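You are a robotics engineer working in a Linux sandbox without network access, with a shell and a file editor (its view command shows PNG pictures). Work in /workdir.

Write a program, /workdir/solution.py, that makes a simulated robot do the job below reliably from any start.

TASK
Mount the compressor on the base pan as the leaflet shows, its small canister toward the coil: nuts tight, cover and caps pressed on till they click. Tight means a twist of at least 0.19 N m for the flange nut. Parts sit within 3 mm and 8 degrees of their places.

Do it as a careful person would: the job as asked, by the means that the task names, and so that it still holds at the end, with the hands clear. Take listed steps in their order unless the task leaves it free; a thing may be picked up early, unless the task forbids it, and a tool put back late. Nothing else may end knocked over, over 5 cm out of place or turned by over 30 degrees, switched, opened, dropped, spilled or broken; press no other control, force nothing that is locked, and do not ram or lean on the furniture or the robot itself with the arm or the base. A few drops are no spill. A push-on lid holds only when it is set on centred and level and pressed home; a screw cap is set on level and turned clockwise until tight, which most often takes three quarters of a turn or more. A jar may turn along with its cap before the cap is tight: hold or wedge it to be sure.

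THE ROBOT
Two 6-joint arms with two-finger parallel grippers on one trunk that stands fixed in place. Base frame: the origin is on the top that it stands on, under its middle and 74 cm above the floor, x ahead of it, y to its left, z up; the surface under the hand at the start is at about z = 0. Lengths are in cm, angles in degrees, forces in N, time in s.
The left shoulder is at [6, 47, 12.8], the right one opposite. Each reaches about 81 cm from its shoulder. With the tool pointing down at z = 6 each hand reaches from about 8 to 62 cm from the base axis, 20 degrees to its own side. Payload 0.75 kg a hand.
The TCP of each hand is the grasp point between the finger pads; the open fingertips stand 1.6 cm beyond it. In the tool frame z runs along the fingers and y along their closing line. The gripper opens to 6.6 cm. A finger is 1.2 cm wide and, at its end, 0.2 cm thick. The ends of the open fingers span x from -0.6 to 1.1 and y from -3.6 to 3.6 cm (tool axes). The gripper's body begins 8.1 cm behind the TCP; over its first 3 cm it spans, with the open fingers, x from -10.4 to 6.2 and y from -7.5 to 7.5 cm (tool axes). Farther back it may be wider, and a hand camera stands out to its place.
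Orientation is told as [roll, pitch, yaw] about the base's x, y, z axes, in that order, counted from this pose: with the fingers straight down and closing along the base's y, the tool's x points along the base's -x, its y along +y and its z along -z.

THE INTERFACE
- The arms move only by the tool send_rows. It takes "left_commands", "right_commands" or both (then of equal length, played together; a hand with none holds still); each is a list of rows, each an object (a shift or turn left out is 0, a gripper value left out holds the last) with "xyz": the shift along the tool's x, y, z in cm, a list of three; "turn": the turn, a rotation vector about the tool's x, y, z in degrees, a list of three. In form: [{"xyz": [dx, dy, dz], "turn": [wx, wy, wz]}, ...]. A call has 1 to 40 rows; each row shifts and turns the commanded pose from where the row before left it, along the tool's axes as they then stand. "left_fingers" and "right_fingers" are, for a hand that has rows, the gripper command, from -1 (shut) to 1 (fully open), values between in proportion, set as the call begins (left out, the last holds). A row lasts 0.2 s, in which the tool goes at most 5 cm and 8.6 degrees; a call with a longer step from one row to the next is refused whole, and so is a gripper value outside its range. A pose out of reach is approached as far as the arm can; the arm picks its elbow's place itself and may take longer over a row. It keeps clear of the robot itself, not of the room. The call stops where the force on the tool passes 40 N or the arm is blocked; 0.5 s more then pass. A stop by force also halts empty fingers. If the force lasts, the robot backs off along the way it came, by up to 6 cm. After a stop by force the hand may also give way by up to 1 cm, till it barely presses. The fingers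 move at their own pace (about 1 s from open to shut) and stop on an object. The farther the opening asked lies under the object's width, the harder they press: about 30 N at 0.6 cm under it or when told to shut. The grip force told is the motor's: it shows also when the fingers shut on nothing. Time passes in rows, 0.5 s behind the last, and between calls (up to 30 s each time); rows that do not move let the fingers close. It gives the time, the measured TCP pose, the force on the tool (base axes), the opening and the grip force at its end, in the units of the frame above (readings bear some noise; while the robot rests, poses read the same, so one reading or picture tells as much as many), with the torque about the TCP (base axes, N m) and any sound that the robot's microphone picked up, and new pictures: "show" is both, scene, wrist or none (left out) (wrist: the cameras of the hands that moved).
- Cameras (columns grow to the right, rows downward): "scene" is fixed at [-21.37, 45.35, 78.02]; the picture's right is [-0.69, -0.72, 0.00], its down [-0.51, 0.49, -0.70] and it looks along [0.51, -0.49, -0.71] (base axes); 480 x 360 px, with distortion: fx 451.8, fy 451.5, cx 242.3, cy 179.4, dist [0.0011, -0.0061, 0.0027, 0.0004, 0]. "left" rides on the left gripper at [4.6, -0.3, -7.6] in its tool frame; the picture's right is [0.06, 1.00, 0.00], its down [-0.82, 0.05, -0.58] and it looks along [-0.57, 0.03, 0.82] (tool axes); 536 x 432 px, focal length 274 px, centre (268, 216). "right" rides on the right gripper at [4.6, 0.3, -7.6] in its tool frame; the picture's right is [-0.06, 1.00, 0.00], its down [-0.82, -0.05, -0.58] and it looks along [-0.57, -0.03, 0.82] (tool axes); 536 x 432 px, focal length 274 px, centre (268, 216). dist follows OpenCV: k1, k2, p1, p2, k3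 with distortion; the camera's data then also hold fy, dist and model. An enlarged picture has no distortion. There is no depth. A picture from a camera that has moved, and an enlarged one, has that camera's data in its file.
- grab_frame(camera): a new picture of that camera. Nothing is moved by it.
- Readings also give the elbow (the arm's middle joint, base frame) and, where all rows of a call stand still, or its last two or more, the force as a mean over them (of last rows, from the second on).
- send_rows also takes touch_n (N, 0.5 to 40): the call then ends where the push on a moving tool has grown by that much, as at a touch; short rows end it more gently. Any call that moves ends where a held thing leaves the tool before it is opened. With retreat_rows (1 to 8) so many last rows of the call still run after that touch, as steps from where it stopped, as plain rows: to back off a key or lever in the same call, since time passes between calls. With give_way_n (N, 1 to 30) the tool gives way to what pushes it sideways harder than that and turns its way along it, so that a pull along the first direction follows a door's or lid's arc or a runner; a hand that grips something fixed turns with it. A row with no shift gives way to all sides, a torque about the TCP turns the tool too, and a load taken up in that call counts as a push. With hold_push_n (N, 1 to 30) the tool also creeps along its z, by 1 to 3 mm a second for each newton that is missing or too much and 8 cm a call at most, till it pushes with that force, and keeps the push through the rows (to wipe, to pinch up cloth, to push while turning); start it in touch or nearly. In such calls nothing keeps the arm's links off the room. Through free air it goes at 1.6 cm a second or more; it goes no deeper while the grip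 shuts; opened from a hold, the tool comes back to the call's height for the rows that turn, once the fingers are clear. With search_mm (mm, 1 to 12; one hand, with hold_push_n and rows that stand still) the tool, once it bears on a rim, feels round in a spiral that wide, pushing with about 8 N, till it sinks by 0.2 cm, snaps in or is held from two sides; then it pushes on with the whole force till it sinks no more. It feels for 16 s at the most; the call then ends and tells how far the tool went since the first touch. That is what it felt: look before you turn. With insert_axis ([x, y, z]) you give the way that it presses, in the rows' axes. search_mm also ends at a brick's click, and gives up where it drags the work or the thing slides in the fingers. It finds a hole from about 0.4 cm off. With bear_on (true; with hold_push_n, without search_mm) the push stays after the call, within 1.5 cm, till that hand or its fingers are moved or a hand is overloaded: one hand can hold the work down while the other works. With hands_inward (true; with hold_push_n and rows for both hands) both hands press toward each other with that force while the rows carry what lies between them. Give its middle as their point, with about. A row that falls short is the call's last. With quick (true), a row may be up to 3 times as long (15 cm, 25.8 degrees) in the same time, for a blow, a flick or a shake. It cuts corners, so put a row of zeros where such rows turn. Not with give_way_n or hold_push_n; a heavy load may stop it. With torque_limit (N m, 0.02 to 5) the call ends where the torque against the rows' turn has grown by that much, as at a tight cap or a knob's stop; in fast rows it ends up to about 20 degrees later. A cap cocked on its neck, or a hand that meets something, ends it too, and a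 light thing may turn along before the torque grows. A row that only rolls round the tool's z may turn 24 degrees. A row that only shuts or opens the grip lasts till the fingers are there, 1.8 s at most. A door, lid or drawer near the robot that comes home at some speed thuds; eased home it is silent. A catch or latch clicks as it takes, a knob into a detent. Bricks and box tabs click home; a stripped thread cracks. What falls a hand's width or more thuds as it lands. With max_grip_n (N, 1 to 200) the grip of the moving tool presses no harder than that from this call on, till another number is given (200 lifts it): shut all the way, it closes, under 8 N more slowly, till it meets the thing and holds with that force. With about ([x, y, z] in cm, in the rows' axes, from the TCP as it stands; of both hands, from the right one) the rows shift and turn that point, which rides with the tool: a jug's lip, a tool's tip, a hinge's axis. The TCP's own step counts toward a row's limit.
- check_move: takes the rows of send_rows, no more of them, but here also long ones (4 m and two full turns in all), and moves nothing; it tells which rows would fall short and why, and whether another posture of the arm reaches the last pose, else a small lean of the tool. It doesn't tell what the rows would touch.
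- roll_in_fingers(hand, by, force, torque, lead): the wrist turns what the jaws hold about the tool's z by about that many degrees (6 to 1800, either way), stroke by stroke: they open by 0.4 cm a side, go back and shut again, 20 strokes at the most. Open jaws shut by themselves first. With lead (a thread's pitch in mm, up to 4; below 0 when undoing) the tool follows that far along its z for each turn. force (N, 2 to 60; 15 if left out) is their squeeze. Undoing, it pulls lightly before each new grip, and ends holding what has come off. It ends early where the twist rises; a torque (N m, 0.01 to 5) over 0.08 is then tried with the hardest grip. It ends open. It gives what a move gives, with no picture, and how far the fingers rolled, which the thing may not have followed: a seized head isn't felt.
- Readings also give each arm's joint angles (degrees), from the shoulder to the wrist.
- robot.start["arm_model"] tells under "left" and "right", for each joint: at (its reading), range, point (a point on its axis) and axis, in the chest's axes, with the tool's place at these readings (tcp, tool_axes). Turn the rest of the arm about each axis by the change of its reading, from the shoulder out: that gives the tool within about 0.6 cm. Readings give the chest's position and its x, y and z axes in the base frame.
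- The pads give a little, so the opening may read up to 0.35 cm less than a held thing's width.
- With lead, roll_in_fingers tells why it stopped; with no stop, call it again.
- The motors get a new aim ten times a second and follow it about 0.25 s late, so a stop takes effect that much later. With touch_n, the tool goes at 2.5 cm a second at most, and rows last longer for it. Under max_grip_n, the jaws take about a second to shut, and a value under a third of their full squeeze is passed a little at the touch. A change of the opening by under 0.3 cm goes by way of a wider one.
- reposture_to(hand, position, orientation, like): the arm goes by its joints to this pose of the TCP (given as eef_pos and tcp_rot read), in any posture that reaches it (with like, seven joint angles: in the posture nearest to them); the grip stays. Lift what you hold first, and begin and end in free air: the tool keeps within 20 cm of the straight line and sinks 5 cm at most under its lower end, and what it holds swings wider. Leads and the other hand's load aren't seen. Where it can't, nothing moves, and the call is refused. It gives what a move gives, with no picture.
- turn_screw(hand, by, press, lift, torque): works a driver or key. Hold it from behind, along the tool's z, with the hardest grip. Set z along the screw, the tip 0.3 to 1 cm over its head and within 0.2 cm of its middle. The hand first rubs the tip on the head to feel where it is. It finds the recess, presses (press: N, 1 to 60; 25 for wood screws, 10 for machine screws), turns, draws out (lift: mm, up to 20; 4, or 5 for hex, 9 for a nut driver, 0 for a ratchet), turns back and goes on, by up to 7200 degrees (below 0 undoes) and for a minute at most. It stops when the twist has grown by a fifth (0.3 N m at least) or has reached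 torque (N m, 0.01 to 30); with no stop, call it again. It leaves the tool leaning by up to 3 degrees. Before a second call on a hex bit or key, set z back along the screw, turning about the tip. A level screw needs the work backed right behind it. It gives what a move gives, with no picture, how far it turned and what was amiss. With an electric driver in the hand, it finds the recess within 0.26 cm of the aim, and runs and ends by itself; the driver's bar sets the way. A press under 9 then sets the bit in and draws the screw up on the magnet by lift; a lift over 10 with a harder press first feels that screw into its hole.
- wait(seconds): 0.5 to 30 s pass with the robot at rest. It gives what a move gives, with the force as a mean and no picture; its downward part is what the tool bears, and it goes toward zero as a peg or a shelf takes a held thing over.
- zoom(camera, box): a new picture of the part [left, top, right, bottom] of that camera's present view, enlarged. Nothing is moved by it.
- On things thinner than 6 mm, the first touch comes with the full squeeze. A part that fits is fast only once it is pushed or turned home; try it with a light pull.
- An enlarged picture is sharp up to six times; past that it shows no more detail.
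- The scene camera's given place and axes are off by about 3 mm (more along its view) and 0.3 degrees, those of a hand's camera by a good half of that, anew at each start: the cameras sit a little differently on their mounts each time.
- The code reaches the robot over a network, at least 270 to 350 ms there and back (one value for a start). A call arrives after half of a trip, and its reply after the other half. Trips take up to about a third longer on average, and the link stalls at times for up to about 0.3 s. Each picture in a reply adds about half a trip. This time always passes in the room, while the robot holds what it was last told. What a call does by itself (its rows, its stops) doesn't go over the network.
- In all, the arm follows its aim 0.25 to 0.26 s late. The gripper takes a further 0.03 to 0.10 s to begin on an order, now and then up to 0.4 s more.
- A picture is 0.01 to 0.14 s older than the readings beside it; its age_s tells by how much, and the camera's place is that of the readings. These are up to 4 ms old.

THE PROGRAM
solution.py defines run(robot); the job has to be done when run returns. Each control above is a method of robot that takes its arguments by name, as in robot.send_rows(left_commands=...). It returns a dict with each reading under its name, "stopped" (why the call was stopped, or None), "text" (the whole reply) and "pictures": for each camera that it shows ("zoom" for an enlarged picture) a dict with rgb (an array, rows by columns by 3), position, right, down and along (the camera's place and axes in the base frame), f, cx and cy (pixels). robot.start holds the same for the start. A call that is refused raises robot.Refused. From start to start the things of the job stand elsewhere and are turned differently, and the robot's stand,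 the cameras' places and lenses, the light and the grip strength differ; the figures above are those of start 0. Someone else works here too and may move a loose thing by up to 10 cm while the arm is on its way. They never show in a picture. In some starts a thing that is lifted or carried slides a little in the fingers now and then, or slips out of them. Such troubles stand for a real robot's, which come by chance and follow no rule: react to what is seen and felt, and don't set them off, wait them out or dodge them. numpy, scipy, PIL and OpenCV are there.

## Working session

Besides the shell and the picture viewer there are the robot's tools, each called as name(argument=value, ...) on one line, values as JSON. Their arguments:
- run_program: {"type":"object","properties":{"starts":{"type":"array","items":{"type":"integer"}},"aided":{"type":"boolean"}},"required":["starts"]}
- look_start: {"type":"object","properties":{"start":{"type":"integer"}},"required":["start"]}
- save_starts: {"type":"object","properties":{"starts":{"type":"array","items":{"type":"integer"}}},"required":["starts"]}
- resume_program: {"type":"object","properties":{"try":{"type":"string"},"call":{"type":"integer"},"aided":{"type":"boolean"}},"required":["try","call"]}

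Start 0 reads:
time_s: 0.0
left_eef_pos: [30.41, 28.8, 29.5]
left_tcp_rot: [0.6, 0.9, -0.1]
left_force: [0.0, 0.4, 0.7]
left_torque: [-0.02, -0.01, 0.02]
left_gripper_width: 6.62
left_grip_force: 0.0
left_joint angles: [36.7, -8.5, 0.0, 86.7, 0.0, 102.9, 36.5]
left_elbow: [7.24, 46.0, 43.28]
right_eef_pos: [39.51, -46.98, 20.23]
right_tcp_rot: [-0.1, 1.1, 0.4]
right_force: [-0.1, -0.4, -0.1]
right_torque: [0.01, 0.05, 0.01]
right_gripper_width: 6.61
right_grip_force: 0.1
right_joint angles: [0.1, -3.7, 0.0, 99.3, -0.1, 85.5, -0.3]
right_elbow: [9.96, -47.12, 43.08]
chest position: [-0.01, 0.02, 12.8]
chest axes: [[1.0, 0.0, 0.0], [0.0, 1.0, 0.0], [0.0, 0.0, 1.0]]
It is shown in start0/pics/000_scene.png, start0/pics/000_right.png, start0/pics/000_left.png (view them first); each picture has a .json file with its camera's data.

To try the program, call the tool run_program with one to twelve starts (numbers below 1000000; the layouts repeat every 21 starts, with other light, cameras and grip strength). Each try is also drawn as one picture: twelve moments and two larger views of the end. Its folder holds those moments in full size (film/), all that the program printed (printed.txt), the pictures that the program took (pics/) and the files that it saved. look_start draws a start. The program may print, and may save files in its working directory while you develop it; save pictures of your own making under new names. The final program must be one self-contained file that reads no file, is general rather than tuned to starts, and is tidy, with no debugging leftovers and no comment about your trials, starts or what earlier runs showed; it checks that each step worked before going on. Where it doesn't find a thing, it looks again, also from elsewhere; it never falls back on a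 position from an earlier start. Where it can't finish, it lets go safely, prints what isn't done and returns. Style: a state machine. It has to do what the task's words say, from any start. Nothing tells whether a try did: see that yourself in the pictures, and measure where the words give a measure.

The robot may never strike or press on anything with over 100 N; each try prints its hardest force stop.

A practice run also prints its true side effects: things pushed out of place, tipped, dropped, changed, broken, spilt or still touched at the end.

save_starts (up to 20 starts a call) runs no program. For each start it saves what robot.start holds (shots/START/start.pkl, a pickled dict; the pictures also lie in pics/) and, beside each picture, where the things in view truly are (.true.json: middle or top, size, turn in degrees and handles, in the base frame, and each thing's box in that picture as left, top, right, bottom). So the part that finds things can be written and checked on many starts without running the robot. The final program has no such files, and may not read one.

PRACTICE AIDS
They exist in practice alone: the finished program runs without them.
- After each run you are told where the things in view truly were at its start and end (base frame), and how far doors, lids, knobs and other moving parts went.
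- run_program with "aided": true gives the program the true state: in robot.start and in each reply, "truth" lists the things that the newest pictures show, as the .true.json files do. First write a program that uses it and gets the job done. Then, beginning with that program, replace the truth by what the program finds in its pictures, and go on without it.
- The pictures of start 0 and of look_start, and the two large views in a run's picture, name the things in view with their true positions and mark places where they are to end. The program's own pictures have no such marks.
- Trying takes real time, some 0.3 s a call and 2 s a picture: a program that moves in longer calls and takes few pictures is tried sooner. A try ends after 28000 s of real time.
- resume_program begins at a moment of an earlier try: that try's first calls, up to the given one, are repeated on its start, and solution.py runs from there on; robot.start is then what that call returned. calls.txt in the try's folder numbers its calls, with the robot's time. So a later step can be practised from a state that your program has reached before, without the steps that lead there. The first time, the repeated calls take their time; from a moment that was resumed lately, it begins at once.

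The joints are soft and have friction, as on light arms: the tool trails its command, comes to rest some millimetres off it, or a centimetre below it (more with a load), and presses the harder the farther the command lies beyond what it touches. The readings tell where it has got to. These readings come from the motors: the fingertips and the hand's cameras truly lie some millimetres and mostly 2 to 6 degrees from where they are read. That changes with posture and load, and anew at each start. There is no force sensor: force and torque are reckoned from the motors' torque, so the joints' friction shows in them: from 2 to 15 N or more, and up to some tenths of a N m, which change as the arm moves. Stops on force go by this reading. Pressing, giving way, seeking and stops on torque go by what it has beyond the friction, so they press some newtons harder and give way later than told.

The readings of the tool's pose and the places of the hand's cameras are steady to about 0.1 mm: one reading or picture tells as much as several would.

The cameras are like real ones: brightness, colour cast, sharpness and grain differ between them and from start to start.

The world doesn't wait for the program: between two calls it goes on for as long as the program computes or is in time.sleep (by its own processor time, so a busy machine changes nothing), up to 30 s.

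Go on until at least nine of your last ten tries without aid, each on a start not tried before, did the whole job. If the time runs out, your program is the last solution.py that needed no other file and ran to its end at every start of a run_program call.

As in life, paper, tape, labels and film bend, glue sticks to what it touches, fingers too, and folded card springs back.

```bash
cd /workdir; ls -laR . | head -50; for f in start0/pics/*.json; do echo $f; cat $f; echo; done; nproc; free -g; python3 -V; pip list 2>/dev/null
```

```text
.:
total 16
drwxr-xr-x  4 agent agent 4096 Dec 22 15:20 .
drwxr-xr-x 22 root  root  4096 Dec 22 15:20 ..
drwxr-xr-x  2 agent agent 4096 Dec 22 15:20 pics
drwxr-xr-x  3 agent agent 4096 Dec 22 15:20 start0

./pics:
total 8
drwxr-xr-x 2 agent agent 4096 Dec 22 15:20 .
drwxr-xr-x 4 agent agent 4096 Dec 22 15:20 ..

./start0:
total 12
drwxr-xr-x 3 agent agent 4096 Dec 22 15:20 .
drwxr-xr-x 4 agent agent 4096 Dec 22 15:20 ..
drwxr-xr-x 2 agent agent 4096 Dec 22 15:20 pics

./start0/pics:
total 752
drwxr-xr-x 2 agent agent   4096 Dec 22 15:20 .
drwxr-xr-x 3 agent agent   4096 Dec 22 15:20 ..
-rw-r--r-- 1 agent agent    195 Jan  1  1970 000_left.json
-rw-r--r-- 1 agent agent 254579 Jan  1  1970 000_left.png
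-rw-r--r-- 1 agent agent    198 Jan  1  1970 000_right.json
-rw-r--r-- 1 agent agent 236189 Jan  1  1970 000_right.png
-rw-r--r-- 1 agent agent    274 Jan  1  1970 000_scene.json
-rw-r--r-- 1 agent agent 251097 Jan  1  1970 000_scene.png
start0/pics/000_left.json
{"position": [25.85, 28.41, 37.22], "right": [-0.0567, 0.9983, 0.0136], "down": [0.8257, 0.0392, 0.5629], "along": [0.5614, 0.0431, -0.8265], "f": 273.5, "cx": 268.0, "cy": 216.0, "age_s": 0.033}
start0/pics/000_right.json
{"position": [35.06, -46.71, 27.86], "right": [0.0533, 0.9986, -0.0025], "down": [0.8272, -0.0427, 0.5603], "along": [0.5594, -0.0319, -0.8283], "f": 273.5, "cx": 268.0, "cy": 216.0, "age_s": 0.046}
start0/pics/000_scene.json
{"position": [-21.37, 45.35, 78.02], "right": [-0.6916, -0.7223, 0.0], "down": [-0.5137, 0.4919, -0.703], "along": [0.5077, -0.4862, -0.7112], "f": 451.8, "cx": 242.3, "cy": 179.4, "fy": 451.5, "dist": [0.0011, -0.0061, 0.0027, 0.0004, 0], "model": "radial", "age_s": 0.038}
2
               total        used        free      shared  buff/cache   available
Mem:               3           0           3           0           0           3
Swap:              0           0           0
Python 3.13.15
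```

View /workdir/start0/pics/000_scene.png

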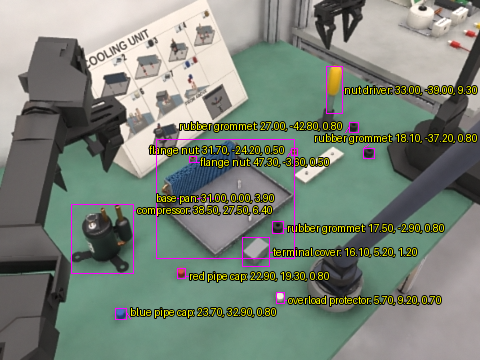

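View /workdir/start0/pics/000_right.png

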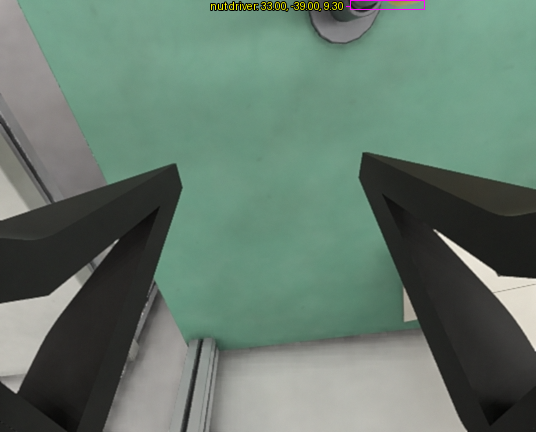

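View /workdir/start0/pics/000_left.png

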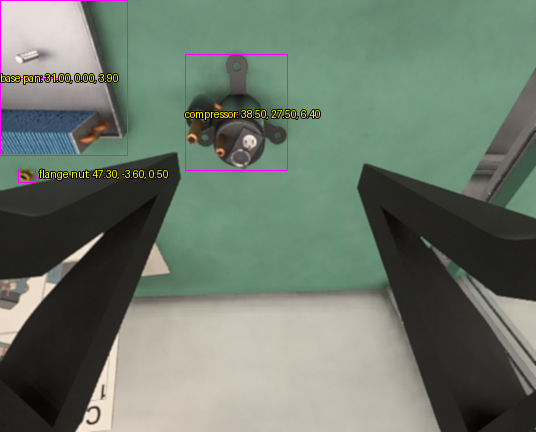

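save_starts(starts=[0,1,2,3,4,5,6,7,8,9,10,11,12,13,14,15,16,17,18,19])

```text
shots/0: start.pkl, pics/000_scene.true.json, pics/000_right.true.json, pics/000_left.true.json
shots/1: start.pkl, pics/000_scene.true.json, pics/000_right.true.json, pics/000_left.true.json
shots/2: start.pkl, pics/000_scene.true.json, pics/000_right.true.json, pics/000_left.true.json
shots/3: start.pkl, pics/000_scene.true.json, pics/000_right.true.json, pics/000_left.true.json
shots/4: start.pkl, pics/000_scene.true.json, pics/000_right.true.json, pics/000_left.true.json
shots/5: start.pkl, pics/000_scene.true.json, pics/000_right.true.json, pics/000_left.true.json
shots/6: start.pkl, pics/000_scene.true.json, pics/000_right.true.json, pics/000_left.true.json
shots/7: start.pkl, pics/000_scene.true.json, pics/000_right.true.json, pics/000_left.true.json
shots/8: start.pkl, pics/000_scene.true.json, pics/000_right.true.json, pics/000_left.true.json
shots/9: start.pkl, pics/000_scene.true.json, pics/000_right.true.json, pics/000_left.true.json
shots/10: start.pkl, pics/000_scene.true.json, pics/000_right.true.json, pics/000_left.true.json
shots/11: start.pkl, pics/000_scene.true.json, pics/000_right.true.json, pics/000_left.true.json
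shots/12: start.pkl, pics/000_scene.true.json, pics/000_right.true.json, pics/000_left.true.json
shots/13: start.pkl, pics/000_scene.true.json, pics/000_right.true.json, pics/000_left.true.json
shots/14: start.pkl, pics/000_scene.true.json, pics/000_right.true.json, pics/000_left.true.json
shots/15: start.pkl, pics/000_scene.true.json, pics/000_right.true.json, pics/000_left.true.json
shots/16: start.pkl, pics/000_scene.true.json, pics/000_right.true.json, pics/000_left.true.json
shots/17: start.pkl, pics/000_scene.true.json, pics/000_right.true.json, pics/000_left.true.json
shots/18: start.pkl, pics/000_scene.true.json, pics/000_right.true.json, pics/000_left.true.json
shots/19: start.pkl, pics/000_scene.true.json, pics/000_right.true.json, pics/000_left.true.json
```

```bash
cd /workdir; cat > solution.py <<'E'
import numpy as np
from PIL import Image
def run(robot):
    s=robot.start
    for k,v in s.items():
        if k!='pictures': print(k,v)
    print([m for m in dir(robot) if not m.startswith('_')])
    for i,b in enumerate([[80,0,260,180],[90,40,170,110],[150,10,230,80],[110,100,190,170],[170,60,250,130],[150,140,300,260],[60,195,150,280],[280,50,390,190],[230,210,310,310]]):
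        r=robot.zoom(camera='scene',box=b)
        p=r['pictures']['zoom']
        print({k:v for k,v in p.items() if k!='rgb'},p['rgb'].shape)
        Image.fromarray(p['rgb']).save(f'z{i}.png')
    print(r['text'])
E
```

```text
(no output)
```

run_program(starts=[0], aided=true)

```text
start 0: the program ran to its end; ended at 5 s after 9 calls; force stops 0; side effects: none; picture: runs/002_start0/film.png
truly, at the start (base frame, cm): compressor middle [38.5, 27.5, 6.4], turned 152.0 degrees; rubber grommet middle [27.0, -42.8, 0.8], turned 110.0 degrees; rubber grommet middle [17.5, -2.9, 0.8], turned -34.0 degrees; rubber grommet middle [18.1, -37.2, 0.8], turned -156.0 degrees; overload protector middle [5.7, 9.2, 0.7], turned -12.0 degrees; flange nut middle [31.7, -24.2, 0.5], turned -59.0 degrees; flange nut middle [47.3, -3.6, 0.5], turned -6.0 degrees; terminal cover middle [16.1, 5.2, 1.2], turned 95.0 degrees; red pipe cap middle [22.9, 19.3, 0.8], turned -128.0 degrees; blue pipe cap middle [23.7, 32.9, 0.8], turned 119.0 degrees; nut driver middle [33.0, -39.0, 9.3], turned -90.0 degrees; base pan middle [31.0, 0.0, 3.9], turned -90.0 degrees
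truly, at the end (base frame, cm): compressor middle [38.5, 27.5, 6.4], turned 152.0 degrees; rubber grommet middle [27.0, -42.8, 0.8], turned 110.0 degrees; rubber grommet middle [17.5, -2.9, 0.8], turned -34.0 degrees; rubber grommet middle [18.1, -37.2, 0.8], turned -156.0 degrees; overload protector middle [5.7, 9.2, 0.7], turned -12.0 degrees; flange nut middle [31.7, -24.2, 0.5], turned -59.0 degrees; flange nut middle [47.3, -3.6, 0.5], turned -6.0 degrees; terminal cover middle [16.1, 5.2, 1.2], turned 95.0 degrees; red pipe cap middle [22.9, 19.3, 0.8], turned -128.0 degrees; blue pipe cap middle [23.7, 32.9, 0.8], turned 119.0 degrees; nut driver middle [33.0, -39.0, 9.3], turned -90.0 degrees; base pan middle [31.0, 0.0, 3.9], turned -90.0 degrees
98]], 'slides': [False, False, False, False, False, False, False], 'tcp': [39.5, -46.98, 7.42], 'tool_axes': [[-0.9998, -0.0073, 0.0184], [-0.0073, 1.0, -0.0024], [-0.0184, -0.0025, -0.9998]]}}
['Refused', 'start']
{'position': array([-21.37,  45.35,  78.02]), 'right': array([-0.6916, -0.7223,  0.    ]), 'down': array([-0.5137,  0.4919, -0.703 ]), 'along': array([ 0.5077, -0.4862, -0.7112]), 'f': 894.8, 'cx': 383.6, 'cy': 357.2, 'age_s': 0.029} (358, 480, 3)
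{'position': array([-21.37,  45.35,  78.02]), 'right': array([-0.6916, -0.7223,  0.    ]), 'down': array([-0.5137,  0.4919, -0.703 ]), 'along': array([ 0.5077, -0.4862, -0.7112]), 'f': 2298.2, 'cx': 812.5, 'cy': 712.1, 'age_s': 0.023} (358, 480, 3)
{'position': array([-21.37,  45.35,  78.02]), 'right': array([-0.6916, -0.7223,  0.    ]), 'down': array([-0.5137,  0.4919, -0.703 ]), 'along': array([ 0.5077, -0.4862, -0.7112]), 'f': 2298.2, 'cx': 506.6, 'cy': 865.1, 'age_s': 0.021} (358, 480, 3)
{'position': array([-21.37,  45.35,  78.02]), 'right': array([-0.6916, -0.7223,  0.    ]), 'down': array([-0.5137,  0.4919, -0.703 ]), 'along': array([ 0.5077, -0.4862, -0.7112]), 'f': 2303.6, 'cx': 711.0, 'cy': 406.2, 'age_s': 0.036} (358, 480, 3)
{'position': array([-21.37,  45.35,  78.02]), 'right': array([-0.6916, -0.7223,  0.    ]), 'down': array([-0.5137,  0.4919, -0.703 ]), 'along': array([ 0.5077, -0.4862, -0.7112]), 'f': 2301.0, 'cx': 404.7, 'cy': 610.1, 'age_s': 0.047} (358, 480, 3)
{'position': array([-21.37,  45.35,  78.02]), 'right': array([-0.6916, -0.7223,  0.    ]), 'down': array([-0.5137,  0.4919, -0.703 ]), 'along': array([ 0.5077, -0.4862, -0.7112]), 'f': 1349.5, 'cx': 291.7, 'cy': 117.8, 'age_s': 0.038} (358, 480, 3)
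{'position': array([-21.37,  45.35,  78.02]), 'right': array([-0.6916, -0.7223,  0.    ]), 'down': array([-0.5137,  0.4919, -0.703 ]), 'along': array([ 0.5077, -0.4862, -0.7112]), 'f': 1904.9, 'cx': 818.7, 'cy': -65.2, 'age_s': 0.046} (358, 480, 3)
{'position': array([-21.37,  45.35,  78.02]), 'right': array([-0.6916, -0.7223,  0.    ]), 'down': array([-0.5137,  0.4919, -0.703 ]), 'along': array([ 0.5077, -0.4862, -0.7112]), 'f': 1152.5, 'cx': 3.3, 'cy': 331.2, 'age_s': 0.047} (358, 480, 3)
{'position': array([-21.37,  45.35,  78.02]), 'right': array([-0.6916, -0.7223,  0.    ]), 'down': array([-0.5137,  0.4919, -0.703 ]), 'along': array([ 0.5077, -0.4862, -0.7112]), 'f': 1622.6, 'cx': 140.4, 'cy': -109.9, 'age_s': 0.042} (358, 480, 3)
3.59 times; it has an f, cx and cy of its own
```

```bash
cd /workdir; ls -R runs | head -60; head -c 9000 runs/002_start0/printed.txt; echo; cat shots/0/pics/000_scene.true.json
```

```text
runs:
002_start0

runs/002_start0:
calls.txt
film
film.png
pics
printed.txt
solution.py
z0.png
z1.png
z2.png
z3.png
z4.png
z5.png
z6.png
z7.png
z8.png

runs/002_start0/film:
00_0s.png
01_0s.png
02_0s.png
03_5s.png
04_5s.png
05_5s.png
06_5s.png
07_5s.png
08_5s.png
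09_5s.png
10_5s.png
11_5s.png

runs/002_start0/pics:
000_left.json
000_left.png
000_right.json
000_right.png
000_scene.json
000_scene.png
001_zoom.json
001_zoom.png
002_zoom.json
002_zoom.png
003_zoom.json
003_zoom.png
004_zoom.json
004_zoom.png
005_zoom.json
005_zoom.png
006_zoom.json
006_zoom.png
007_zoom.json
007_zoom.png
008_zoom.json
008_zoom.png
009_zoom.json
009_zoom.png
stopped None
text time_s: 0.0
left_eef_pos: [30.41, 28.8, 29.5]
left_tcp_rot: [0.6, 0.9, -0.1]
left_force: [0.0, 0.4, 0.7]
left_torque: [-0.02, -0.01, 0.02]
left_gripper_width: 6.62
left_grip_force: 0.0
left_joint angles: [36.7, -8.5, 0.0, 86.7, 0.0, 102.9, 36.5]
left_elbow: [7.24, 46.0, 43.28]
right_eef_pos: [39.51, -46.98, 20.23]
right_tcp_rot: [-0.1, 1.1, 0.4]
right_force: [-0.1, -0.4, -0.1]
right_torque: [0.01, 0.05, 0.01]
right_gripper_width: 6.61
right_grip_force: 0.1
right_joint angles: [0.1, -3.7, 0.0, 99.3, -0.1, 85.5, -0.3]
right_elbow: [9.96, -47.12, 43.08]
chest position: [-0.01, 0.02, 12.8]
chest axes: [[1.0, 0.0, 0.0], [0.0, 1.0, 0.0], [0.0, 0.0, 1.0]]
time_s 0.0
left_eef_pos [30.41, 28.8, 29.5]
left_tcp_rot [0.6, 0.9, -0.1]
left_force [0.0, 0.4, 0.7]
left_torque [-0.02, -0.01, 0.02]
left_gripper_width 6.62
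left_grip_force 0.0
left_joint angles [36.7, -8.5, 0.0, 86.7, 0.0, 102.9, 36.5]
left_elbow [7.24, 46.0, 43.28]
right_eef_pos [39.51, -46.98, 20.23]
right_tcp_rot [-0.1, 1.1, 0.4]
right_force [-0.1, -0.4, -0.1]
right_torque [0.01, 0.05, 0.01]
right_gripper_width 6.61
right_grip_force 0.1
right_joint angles [0.1, -3.7, 0.0, 99.3, -0.1, 85.5, -0.3]
right_elbow [9.96, -47.12, 43.08]
chest position [-0.01, 0.02, 12.8]
chest axes [[1.0, 0.0, 0.0], [0.0, 1.0, 0.0], [0.0, 0.0, 1.0]]
truth [{'name': 'compressor', 'centre': [38.5, 27.5, 6.4], 'size': [12.6, 13.1, 12.8], 'yaw': 152.0, 'tilt': 0, 'foot_top_z': [0.0, 12.8]}, {'name': 'rubber grommet', 'centre': [27.0, -42.8, 0.8], 'size': [2.4, 2.3, 1.6], 'yaw': 110.0, 'tilt': 0, 'foot_top_z': [0.0, 1.6]}, {'name': 'rubber grommet', 'centre': [17.5, -2.9, 0.8], 'size': [2.4, 2.3, 1.6], 'yaw': -34.0, 'tilt': 0, 'foot_top_z': [0.0, 1.6]}, {'name': 'rubber grommet', 'centre': [18.1, -37.2, 0.8], 'size': [2.4, 2.3, 1.6], 'yaw': -156.0, 'tilt': 0, 'foot_top_z': [0.0, 1.6]}, {'name': 'overload protector', 'centre': [5.7, 9.2, 0.7], 'size': [1.5, 1.5, 1.4], 'yaw': -12.0, 'tilt': 0, 'foot_top_z': [0.0, 1.4]}, {'name': 'flange nut', 'centre': [31.7, -24.2, 0.5], 'size': [1.8, 1.7, 1.0], 'yaw': -59.0, 'tilt': 0, 'foot_top_z': [0.0, 1.0]}, {'name': 'flange nut', 'centre': [47.3, -3.6, 0.5], 'size': [1.8, 1.7, 1.0], 'yaw': -6.0, 'tilt': 0, 'foot_top_z': [0.0, 1.0]}, {'name': 'terminal cover', 'centre': [16.1, 5.2, 1.2], 'size': [4.9, 3.0, 2.4], 'yaw': 95.0, 'tilt': 0, 'foot_top_z': [0.0, 2.4]}, {'name': 'red pipe cap', 'centre': [22.9, 19.3, 0.8], 'size': [1.4, 1.4, 1.5], 'yaw': -128.0, 'tilt': 0, 'foot_top_z': [0.0, 1.5]}, {'name': 'blue pipe cap', 'centre': [23.7, 32.9, 0.8], 'size': [1.6, 1.6, 1.5], 'yaw': 119.0, 'tilt': 0, 'foot_top_z': [0.0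, 1.5]}, {'name': 'nut driver', 'centre': [33.0, -39.0, 9.3], 'size': [3.0, 3.0, 17.2], 'yaw': -90.0, 'tilt': 0, 'foot_top_z': [0.7, 17.9]}, {'name': 'base pan', 'centre': [31.0, 0.0, 3.9], 'size': [24.0, 20.0, 7.8], 'yaw': -90.0, 'tilt': 0, 'foot_top_z': [0.0, 7.8]}]
arm_model {'left': {'at': [36.69, -8.48, 0.0, 86.75, 0.05, 102.88, 36.53], 'range': [[-175.0, 175.0], [-104.0, 70.0], [0.0, 0.0], [2.0, 178.0], [-175.0, 175.0], [-105.0, 126.0], [-175.0, 175.0]], 'point': [[6.0, 47.0, -4.8], [6.0, 47.0, 0.0], [6.0, 47.0, 0.0], [7.18, 46.12, 30.55], [22.88, 34.42, 34.62], [30.73, 28.57, 36.65], [30.56, 28.69, 26.18]], 'axis': [[0.0, 0.0, -1.0], [0.5975, 0.8019, 0.0], [0.0, 0.0, 0.0], [0.5975, 0.8019, 0.0], [-0.7851, 0.585, -0.2034], [0.5976, 0.8018, -0.0008], [0.0165, -0.0113, 0.9998]], 'slides': [False, False, False, False, False, False, False], 'tcp': [30.41, 28.8, 16.68], 'tool_axes': [[-0.9999, 0.0021, 0.0158], [0.0023, 0.9999, 0.0112], [-0.0158, 0.0113, -0.9998]]}, 'right': {'at': [0.12, -3.67, 0.0, 99.27, -0.14, 85.49, -0.33], 'range': [[-175.0, 175.0], [-104.0, 70.0], [0.0, 0.0], [2.0, 178.0], [-175.0, 175.0], [-105.0, 126.0], [-175.0, 175.0]], 'point': [[6.0, -47.0, -4.8], [6.0, -47.0, 0.0], [6.0, -47.0, 0.0], [10.02, -46.99, 30.32], [29.93, -46.95, 28.37], [39.88, -46.93, 27.39], [39.68, -46.95, 16.92]], 'axis': [[0.0, 0.0, 1.0], [-0.0021, 1.0, 0.0], [0.0, 0.0, 0.0], [-0.0021, 1.0, 0.0], [0.9952, 0.0021, -0.0977], [-0.0024, 1.0, -0.0025], [-0.0192, -0.0025, -0.9998]], 'slides': [False, False, False, False, False, False, False], 'tcp': [39.5, -46.98, 7.42], 'tool_axes': [[-0.9998, -0.0073, 0.0184], [-0.0073, 1.0, -0.0024], [-0.0184, -0.0025, -0.9998]]}}
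['Refused', 'start']
{'position': array([-21.37,  45.35,  78.02]), 'right': array([-0.6916, -0.7223,  0.    ]), 'down': array([-0.5137,  0.4919, -0.703 ]), 'along': array([ 0.5077, -0.4862, -0.7112]), 'f': 894.8, 'cx': 383.6, 'cy': 357.2, 'age_s': 0.029} (358, 480, 3)
{'position': array([-21.37,  45.35,  78.02]), 'right': array([-0.6916, -0.7223,  0.    ]), 'down': array([-0.5137,  0.4919, -0.703 ]), 'along': array([ 0.5077, -0.4862, -0.7112]), 'f': 2298.2, 'cx': 812.5, 'cy': 712.1, 'age_s': 0.023} (358, 480, 3)
{'position': array([-21.37,  45.35,  78.02]), 'right': array([-0.6916, -0.7223,  0.    ]), 'down': array([-0.5137,  0.4919, -0.703 ]), 'along': array([ 0.5077, -0.4862, -0.7112]), 'f': 2298.2, 'cx': 506.6, 'cy': 865.1, 'age_s': 0.021} (358, 480, 3)
{'position': array([-21.37,  45.35,  78.02]), 'right': array([-0.6916, -0.7223,  0.    ]), 'down': array([-0.5137,  0.4919, -0.703 ]), 'along': array([ 0.5077, -0.4862, -0.7112]), 'f': 2303.6, 'cx': 711.0, 'cy': 406.2, 'age_s': 0.036} (358, 480, 3)
{'position': array([-21.37,  45.35,  78.02]), 'right': array([-0.6916, -0.7223,  0.    ]), 'down': array([-0.5137,  0.4919, -0.703 ]), 'along': array([ 0.5077, -0.4862, -0.7112]), 'f': 2301.0, 'cx': 404.7, 'cy': 610.1, 'age_s': 0.047} (358, 480, 3)
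{'position': array([-21.37,  45.35,  78.02]), 'right': array([-0.6916, -0.7223,  0.    ]), 'down': array([-0.5137,  0.4919, -0.703 ]), 'along': array([ 0.5077, -0.4862, -0.7112]), 'f': 1349.5, 'cx': 291.7, 'cy': 117.8, 'age_s': 0.038} (358, 480, 3)
{'position': array([-21.37,  45.35,  78.02]), 'right': array([-0.6916, -0.7223,  0.    ]), 'down': array([-0.5137,  0.4919, -0.703 ]), 'along': array([ 0.5077, -0.4862, -0.7112]), 'f': 1904.9, 'cx': 818.7, 'cy': -65.2, 'age_s': 0.046} (358, 480, 3)
{'position': array([-21.37,  45.35,  78.02]), 'right': array([-0.6916, -0.7223,  0.    ]), 'down': array([-0.5137,  0.4919, -0.703 ]), 'along': array([ 0.5077, -0.4862, -0.7112]), 'f': 1152.5, 'cx': 3.3, 'cy': 331.2, 'age_s': 0.047} (358, 480, 3)
{'position': array([-21.37,  45.35,  78.02]), 'right': array([-0.6916, -0.7223,  0.    ]), 'down': array([-0.5137,  0.4919, -0.703 ]), 'along': array([ 0.5077, -0.4862, -0.7112]), 'f': 1622.6, 'cx': 140.4, 'cy': -109.9, 'age_s': 0.042} (358, 480, 3)
3.59 times; it has an f, cx and cy of its own

{"time_s": 0.0, "things": [{"name": "compressor", "centre": [38.5, 27.5, 6.4], "size": [12.6, 13.1, 12.8], "yaw": 152.0, "tilt": 0, "foot_top_z": [0.0, 12.8], "box": [71, 204, 133, 273]}, {"name": "rubber grommet", "centre": [27.0, -42.8, 0.8], "size": [2.4, 2.3, 1.6], "yaw": 110.0, "tilt": 0, "foot_top_z": [0.0, 1.6], "box": [349, 122, 358, 132]}, {"name": "rubber grommet", "centre": [17.5, -2.9, 0.8], "size": [2.4, 2.3, 1.6], "yaw": -34.0, "tilt": 0, "foot_top_z": [0.0, 1.6], "box": [272, 221, 283, 233]}, {"name": "rubber grommet", "centre": [18.1, -37.2, 0.8], "size": [2.4, 2.3, 1.6], "yaw": -156.0, "tilt": 0, "foot_top_z": [0.0, 1.6], "box": [363, 148, 374, 158]}, {"name": "overload protector", "centre": [5.7, 9.2, 0.7], "size": [1.5, 1.5, 1.4],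 "yaw": -12.0, "tilt": 0, "foot_top_z": [0.0, 1.4], "box": [276, 292, 284, 303]}, {"name": "flange nut", "centre": [31.7, -24.2, 0.5], "size": [1.8, 1.7, 1.0], "yaw": -59.0, "tilt": 0, "foot_top_z": [0.0, 1.0], "box": [291, 148, 297, 155]}, {"name": "flange nut", "centre": [47.3, -3.6, 0.5], "size": [1.8, 1.7, 1.0], "yaw": -6.0, "tilt": 0, "foot_top_z": [0.0, 1.0], "box": [189, 156, 196, 162]}, {"name": "terminal cover", "centre": [16.1, 5.2, 1.2], "size": [4.9, 3.0, 2.4], "yaw": 95.0, "tilt": 0, "foot_top_z": [0.0, 2.4], "box": [242, 237, 269, 266]}, {"name": "red pipe cap", "centre": [22.9, 19.3, 0.8], "size": [1.4, 1.4, 1.5], "yaw": -128.0, "tilt": 0, "foot_top_z": [0.0, 1.5], "box": [177, 268, 185, 278]}, {"name": "blue pipe cap", "centre": [23.7, 32.9, 0.8], "size": [1.6, 1.6, 1.5], "yaw": 119.0, "tilt": 0, "foot_top_z": [0.0, 1.5], "box": [115, 308, 126, 319]}, {"name": "nut driver", "centre": [33.0, -39.0, 9.3], "size": [3.0, 3.0, 17.2], "yaw": -90.0, "tilt": 0, "foot_top_z": [0.7, 17.9], "box": [326, 66, 342, 113]}, {"name": "base pan", "centre": [31.0, 0.0, 3.9], "size": [24.0, 20.0, 7.8], "yaw": -90.0, "tilt": 0, "foot_top_z": [0.0, 7.8], "box": [156, 139, 294, 258]}]}
```

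View /workdir/runs/002_start0/film.png

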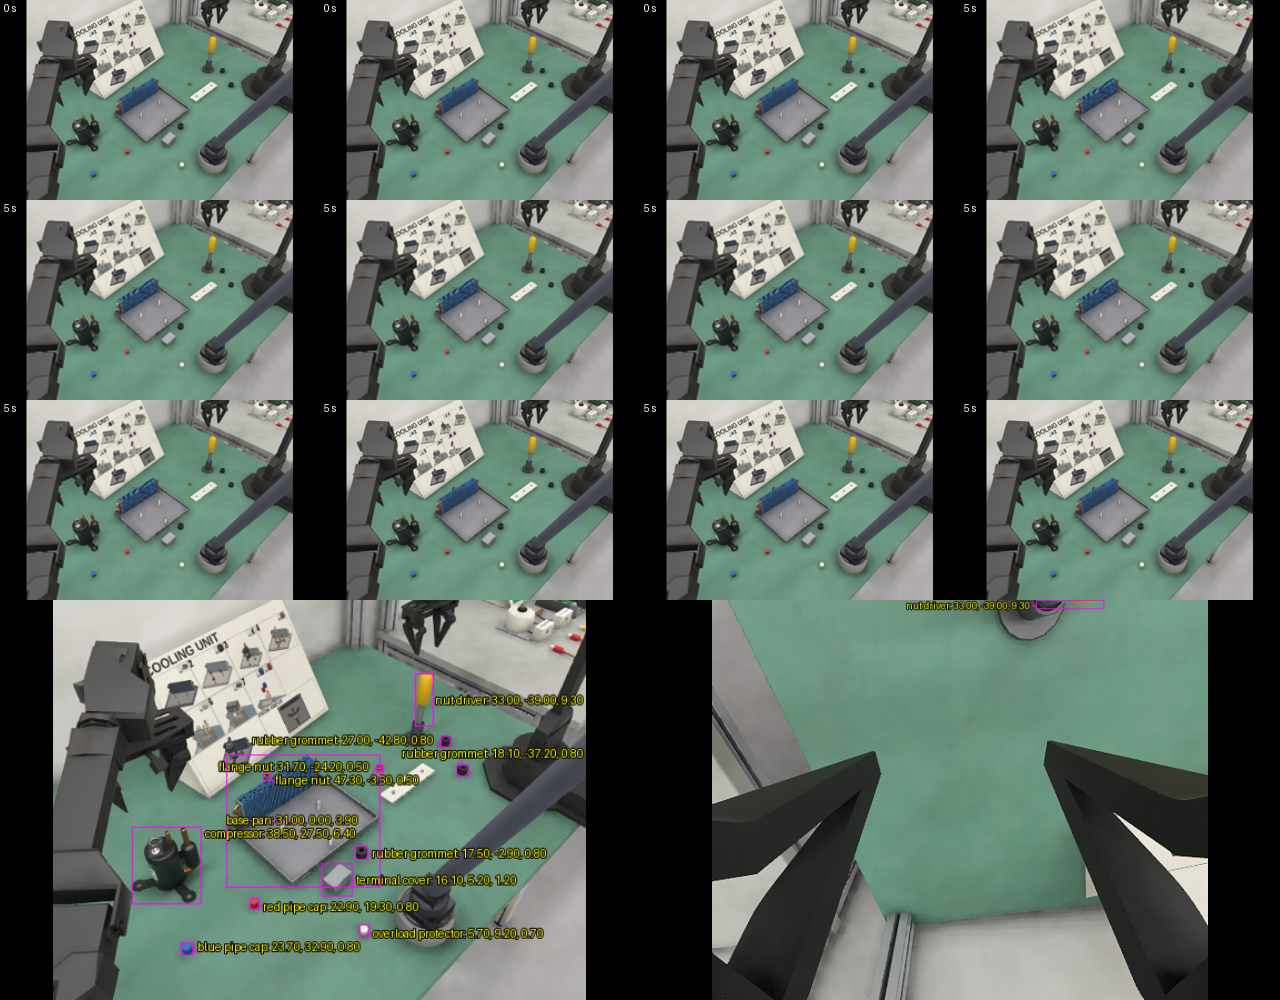

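```bash
cd /workdir; mkdir -p tools tmp; cat > tools/mont.py <<'E'
import sys
from PIL import Image, ImageDraw
def mont(files,out,cols=3,scale=1.0,label=True):
    ims=[Image.open(f).convert('RGB') for f in files]
    ims=[i.resize((int(i.width*scale),int(i.height*scale)),Image.LANCZOS) for i in ims]
    w=max(i.width for i in ims);h=max(i.height for i in ims)
    rows=(len(ims)+cols-1)//cols
    M=Image.new('RGB',(w*cols,h*rows))
    for k,i in enumerate(ims):
        if label: ImageDraw.Draw(i).text((2,2),'/'.join(files[k].split('/')[-3:]),fill=(255,255,0))
        M.paste(i,((k%cols)*w,(k//cols)*h))
    M.save(out)
if __name__=='__main__':
    mont(sys.argv[4:],sys.argv[1],int(sys.argv[2]),float(sys.argv[3]))
E
python3 tools/mont.py tmp/m.png 2 1.6 runs/002_start0/z{1,2,3,4}.png; python3 tools/mont.py tmp/m2.png 2 1.6 runs/002_start0/z{5,6,7,8}.png
```

```text
(no output)
```

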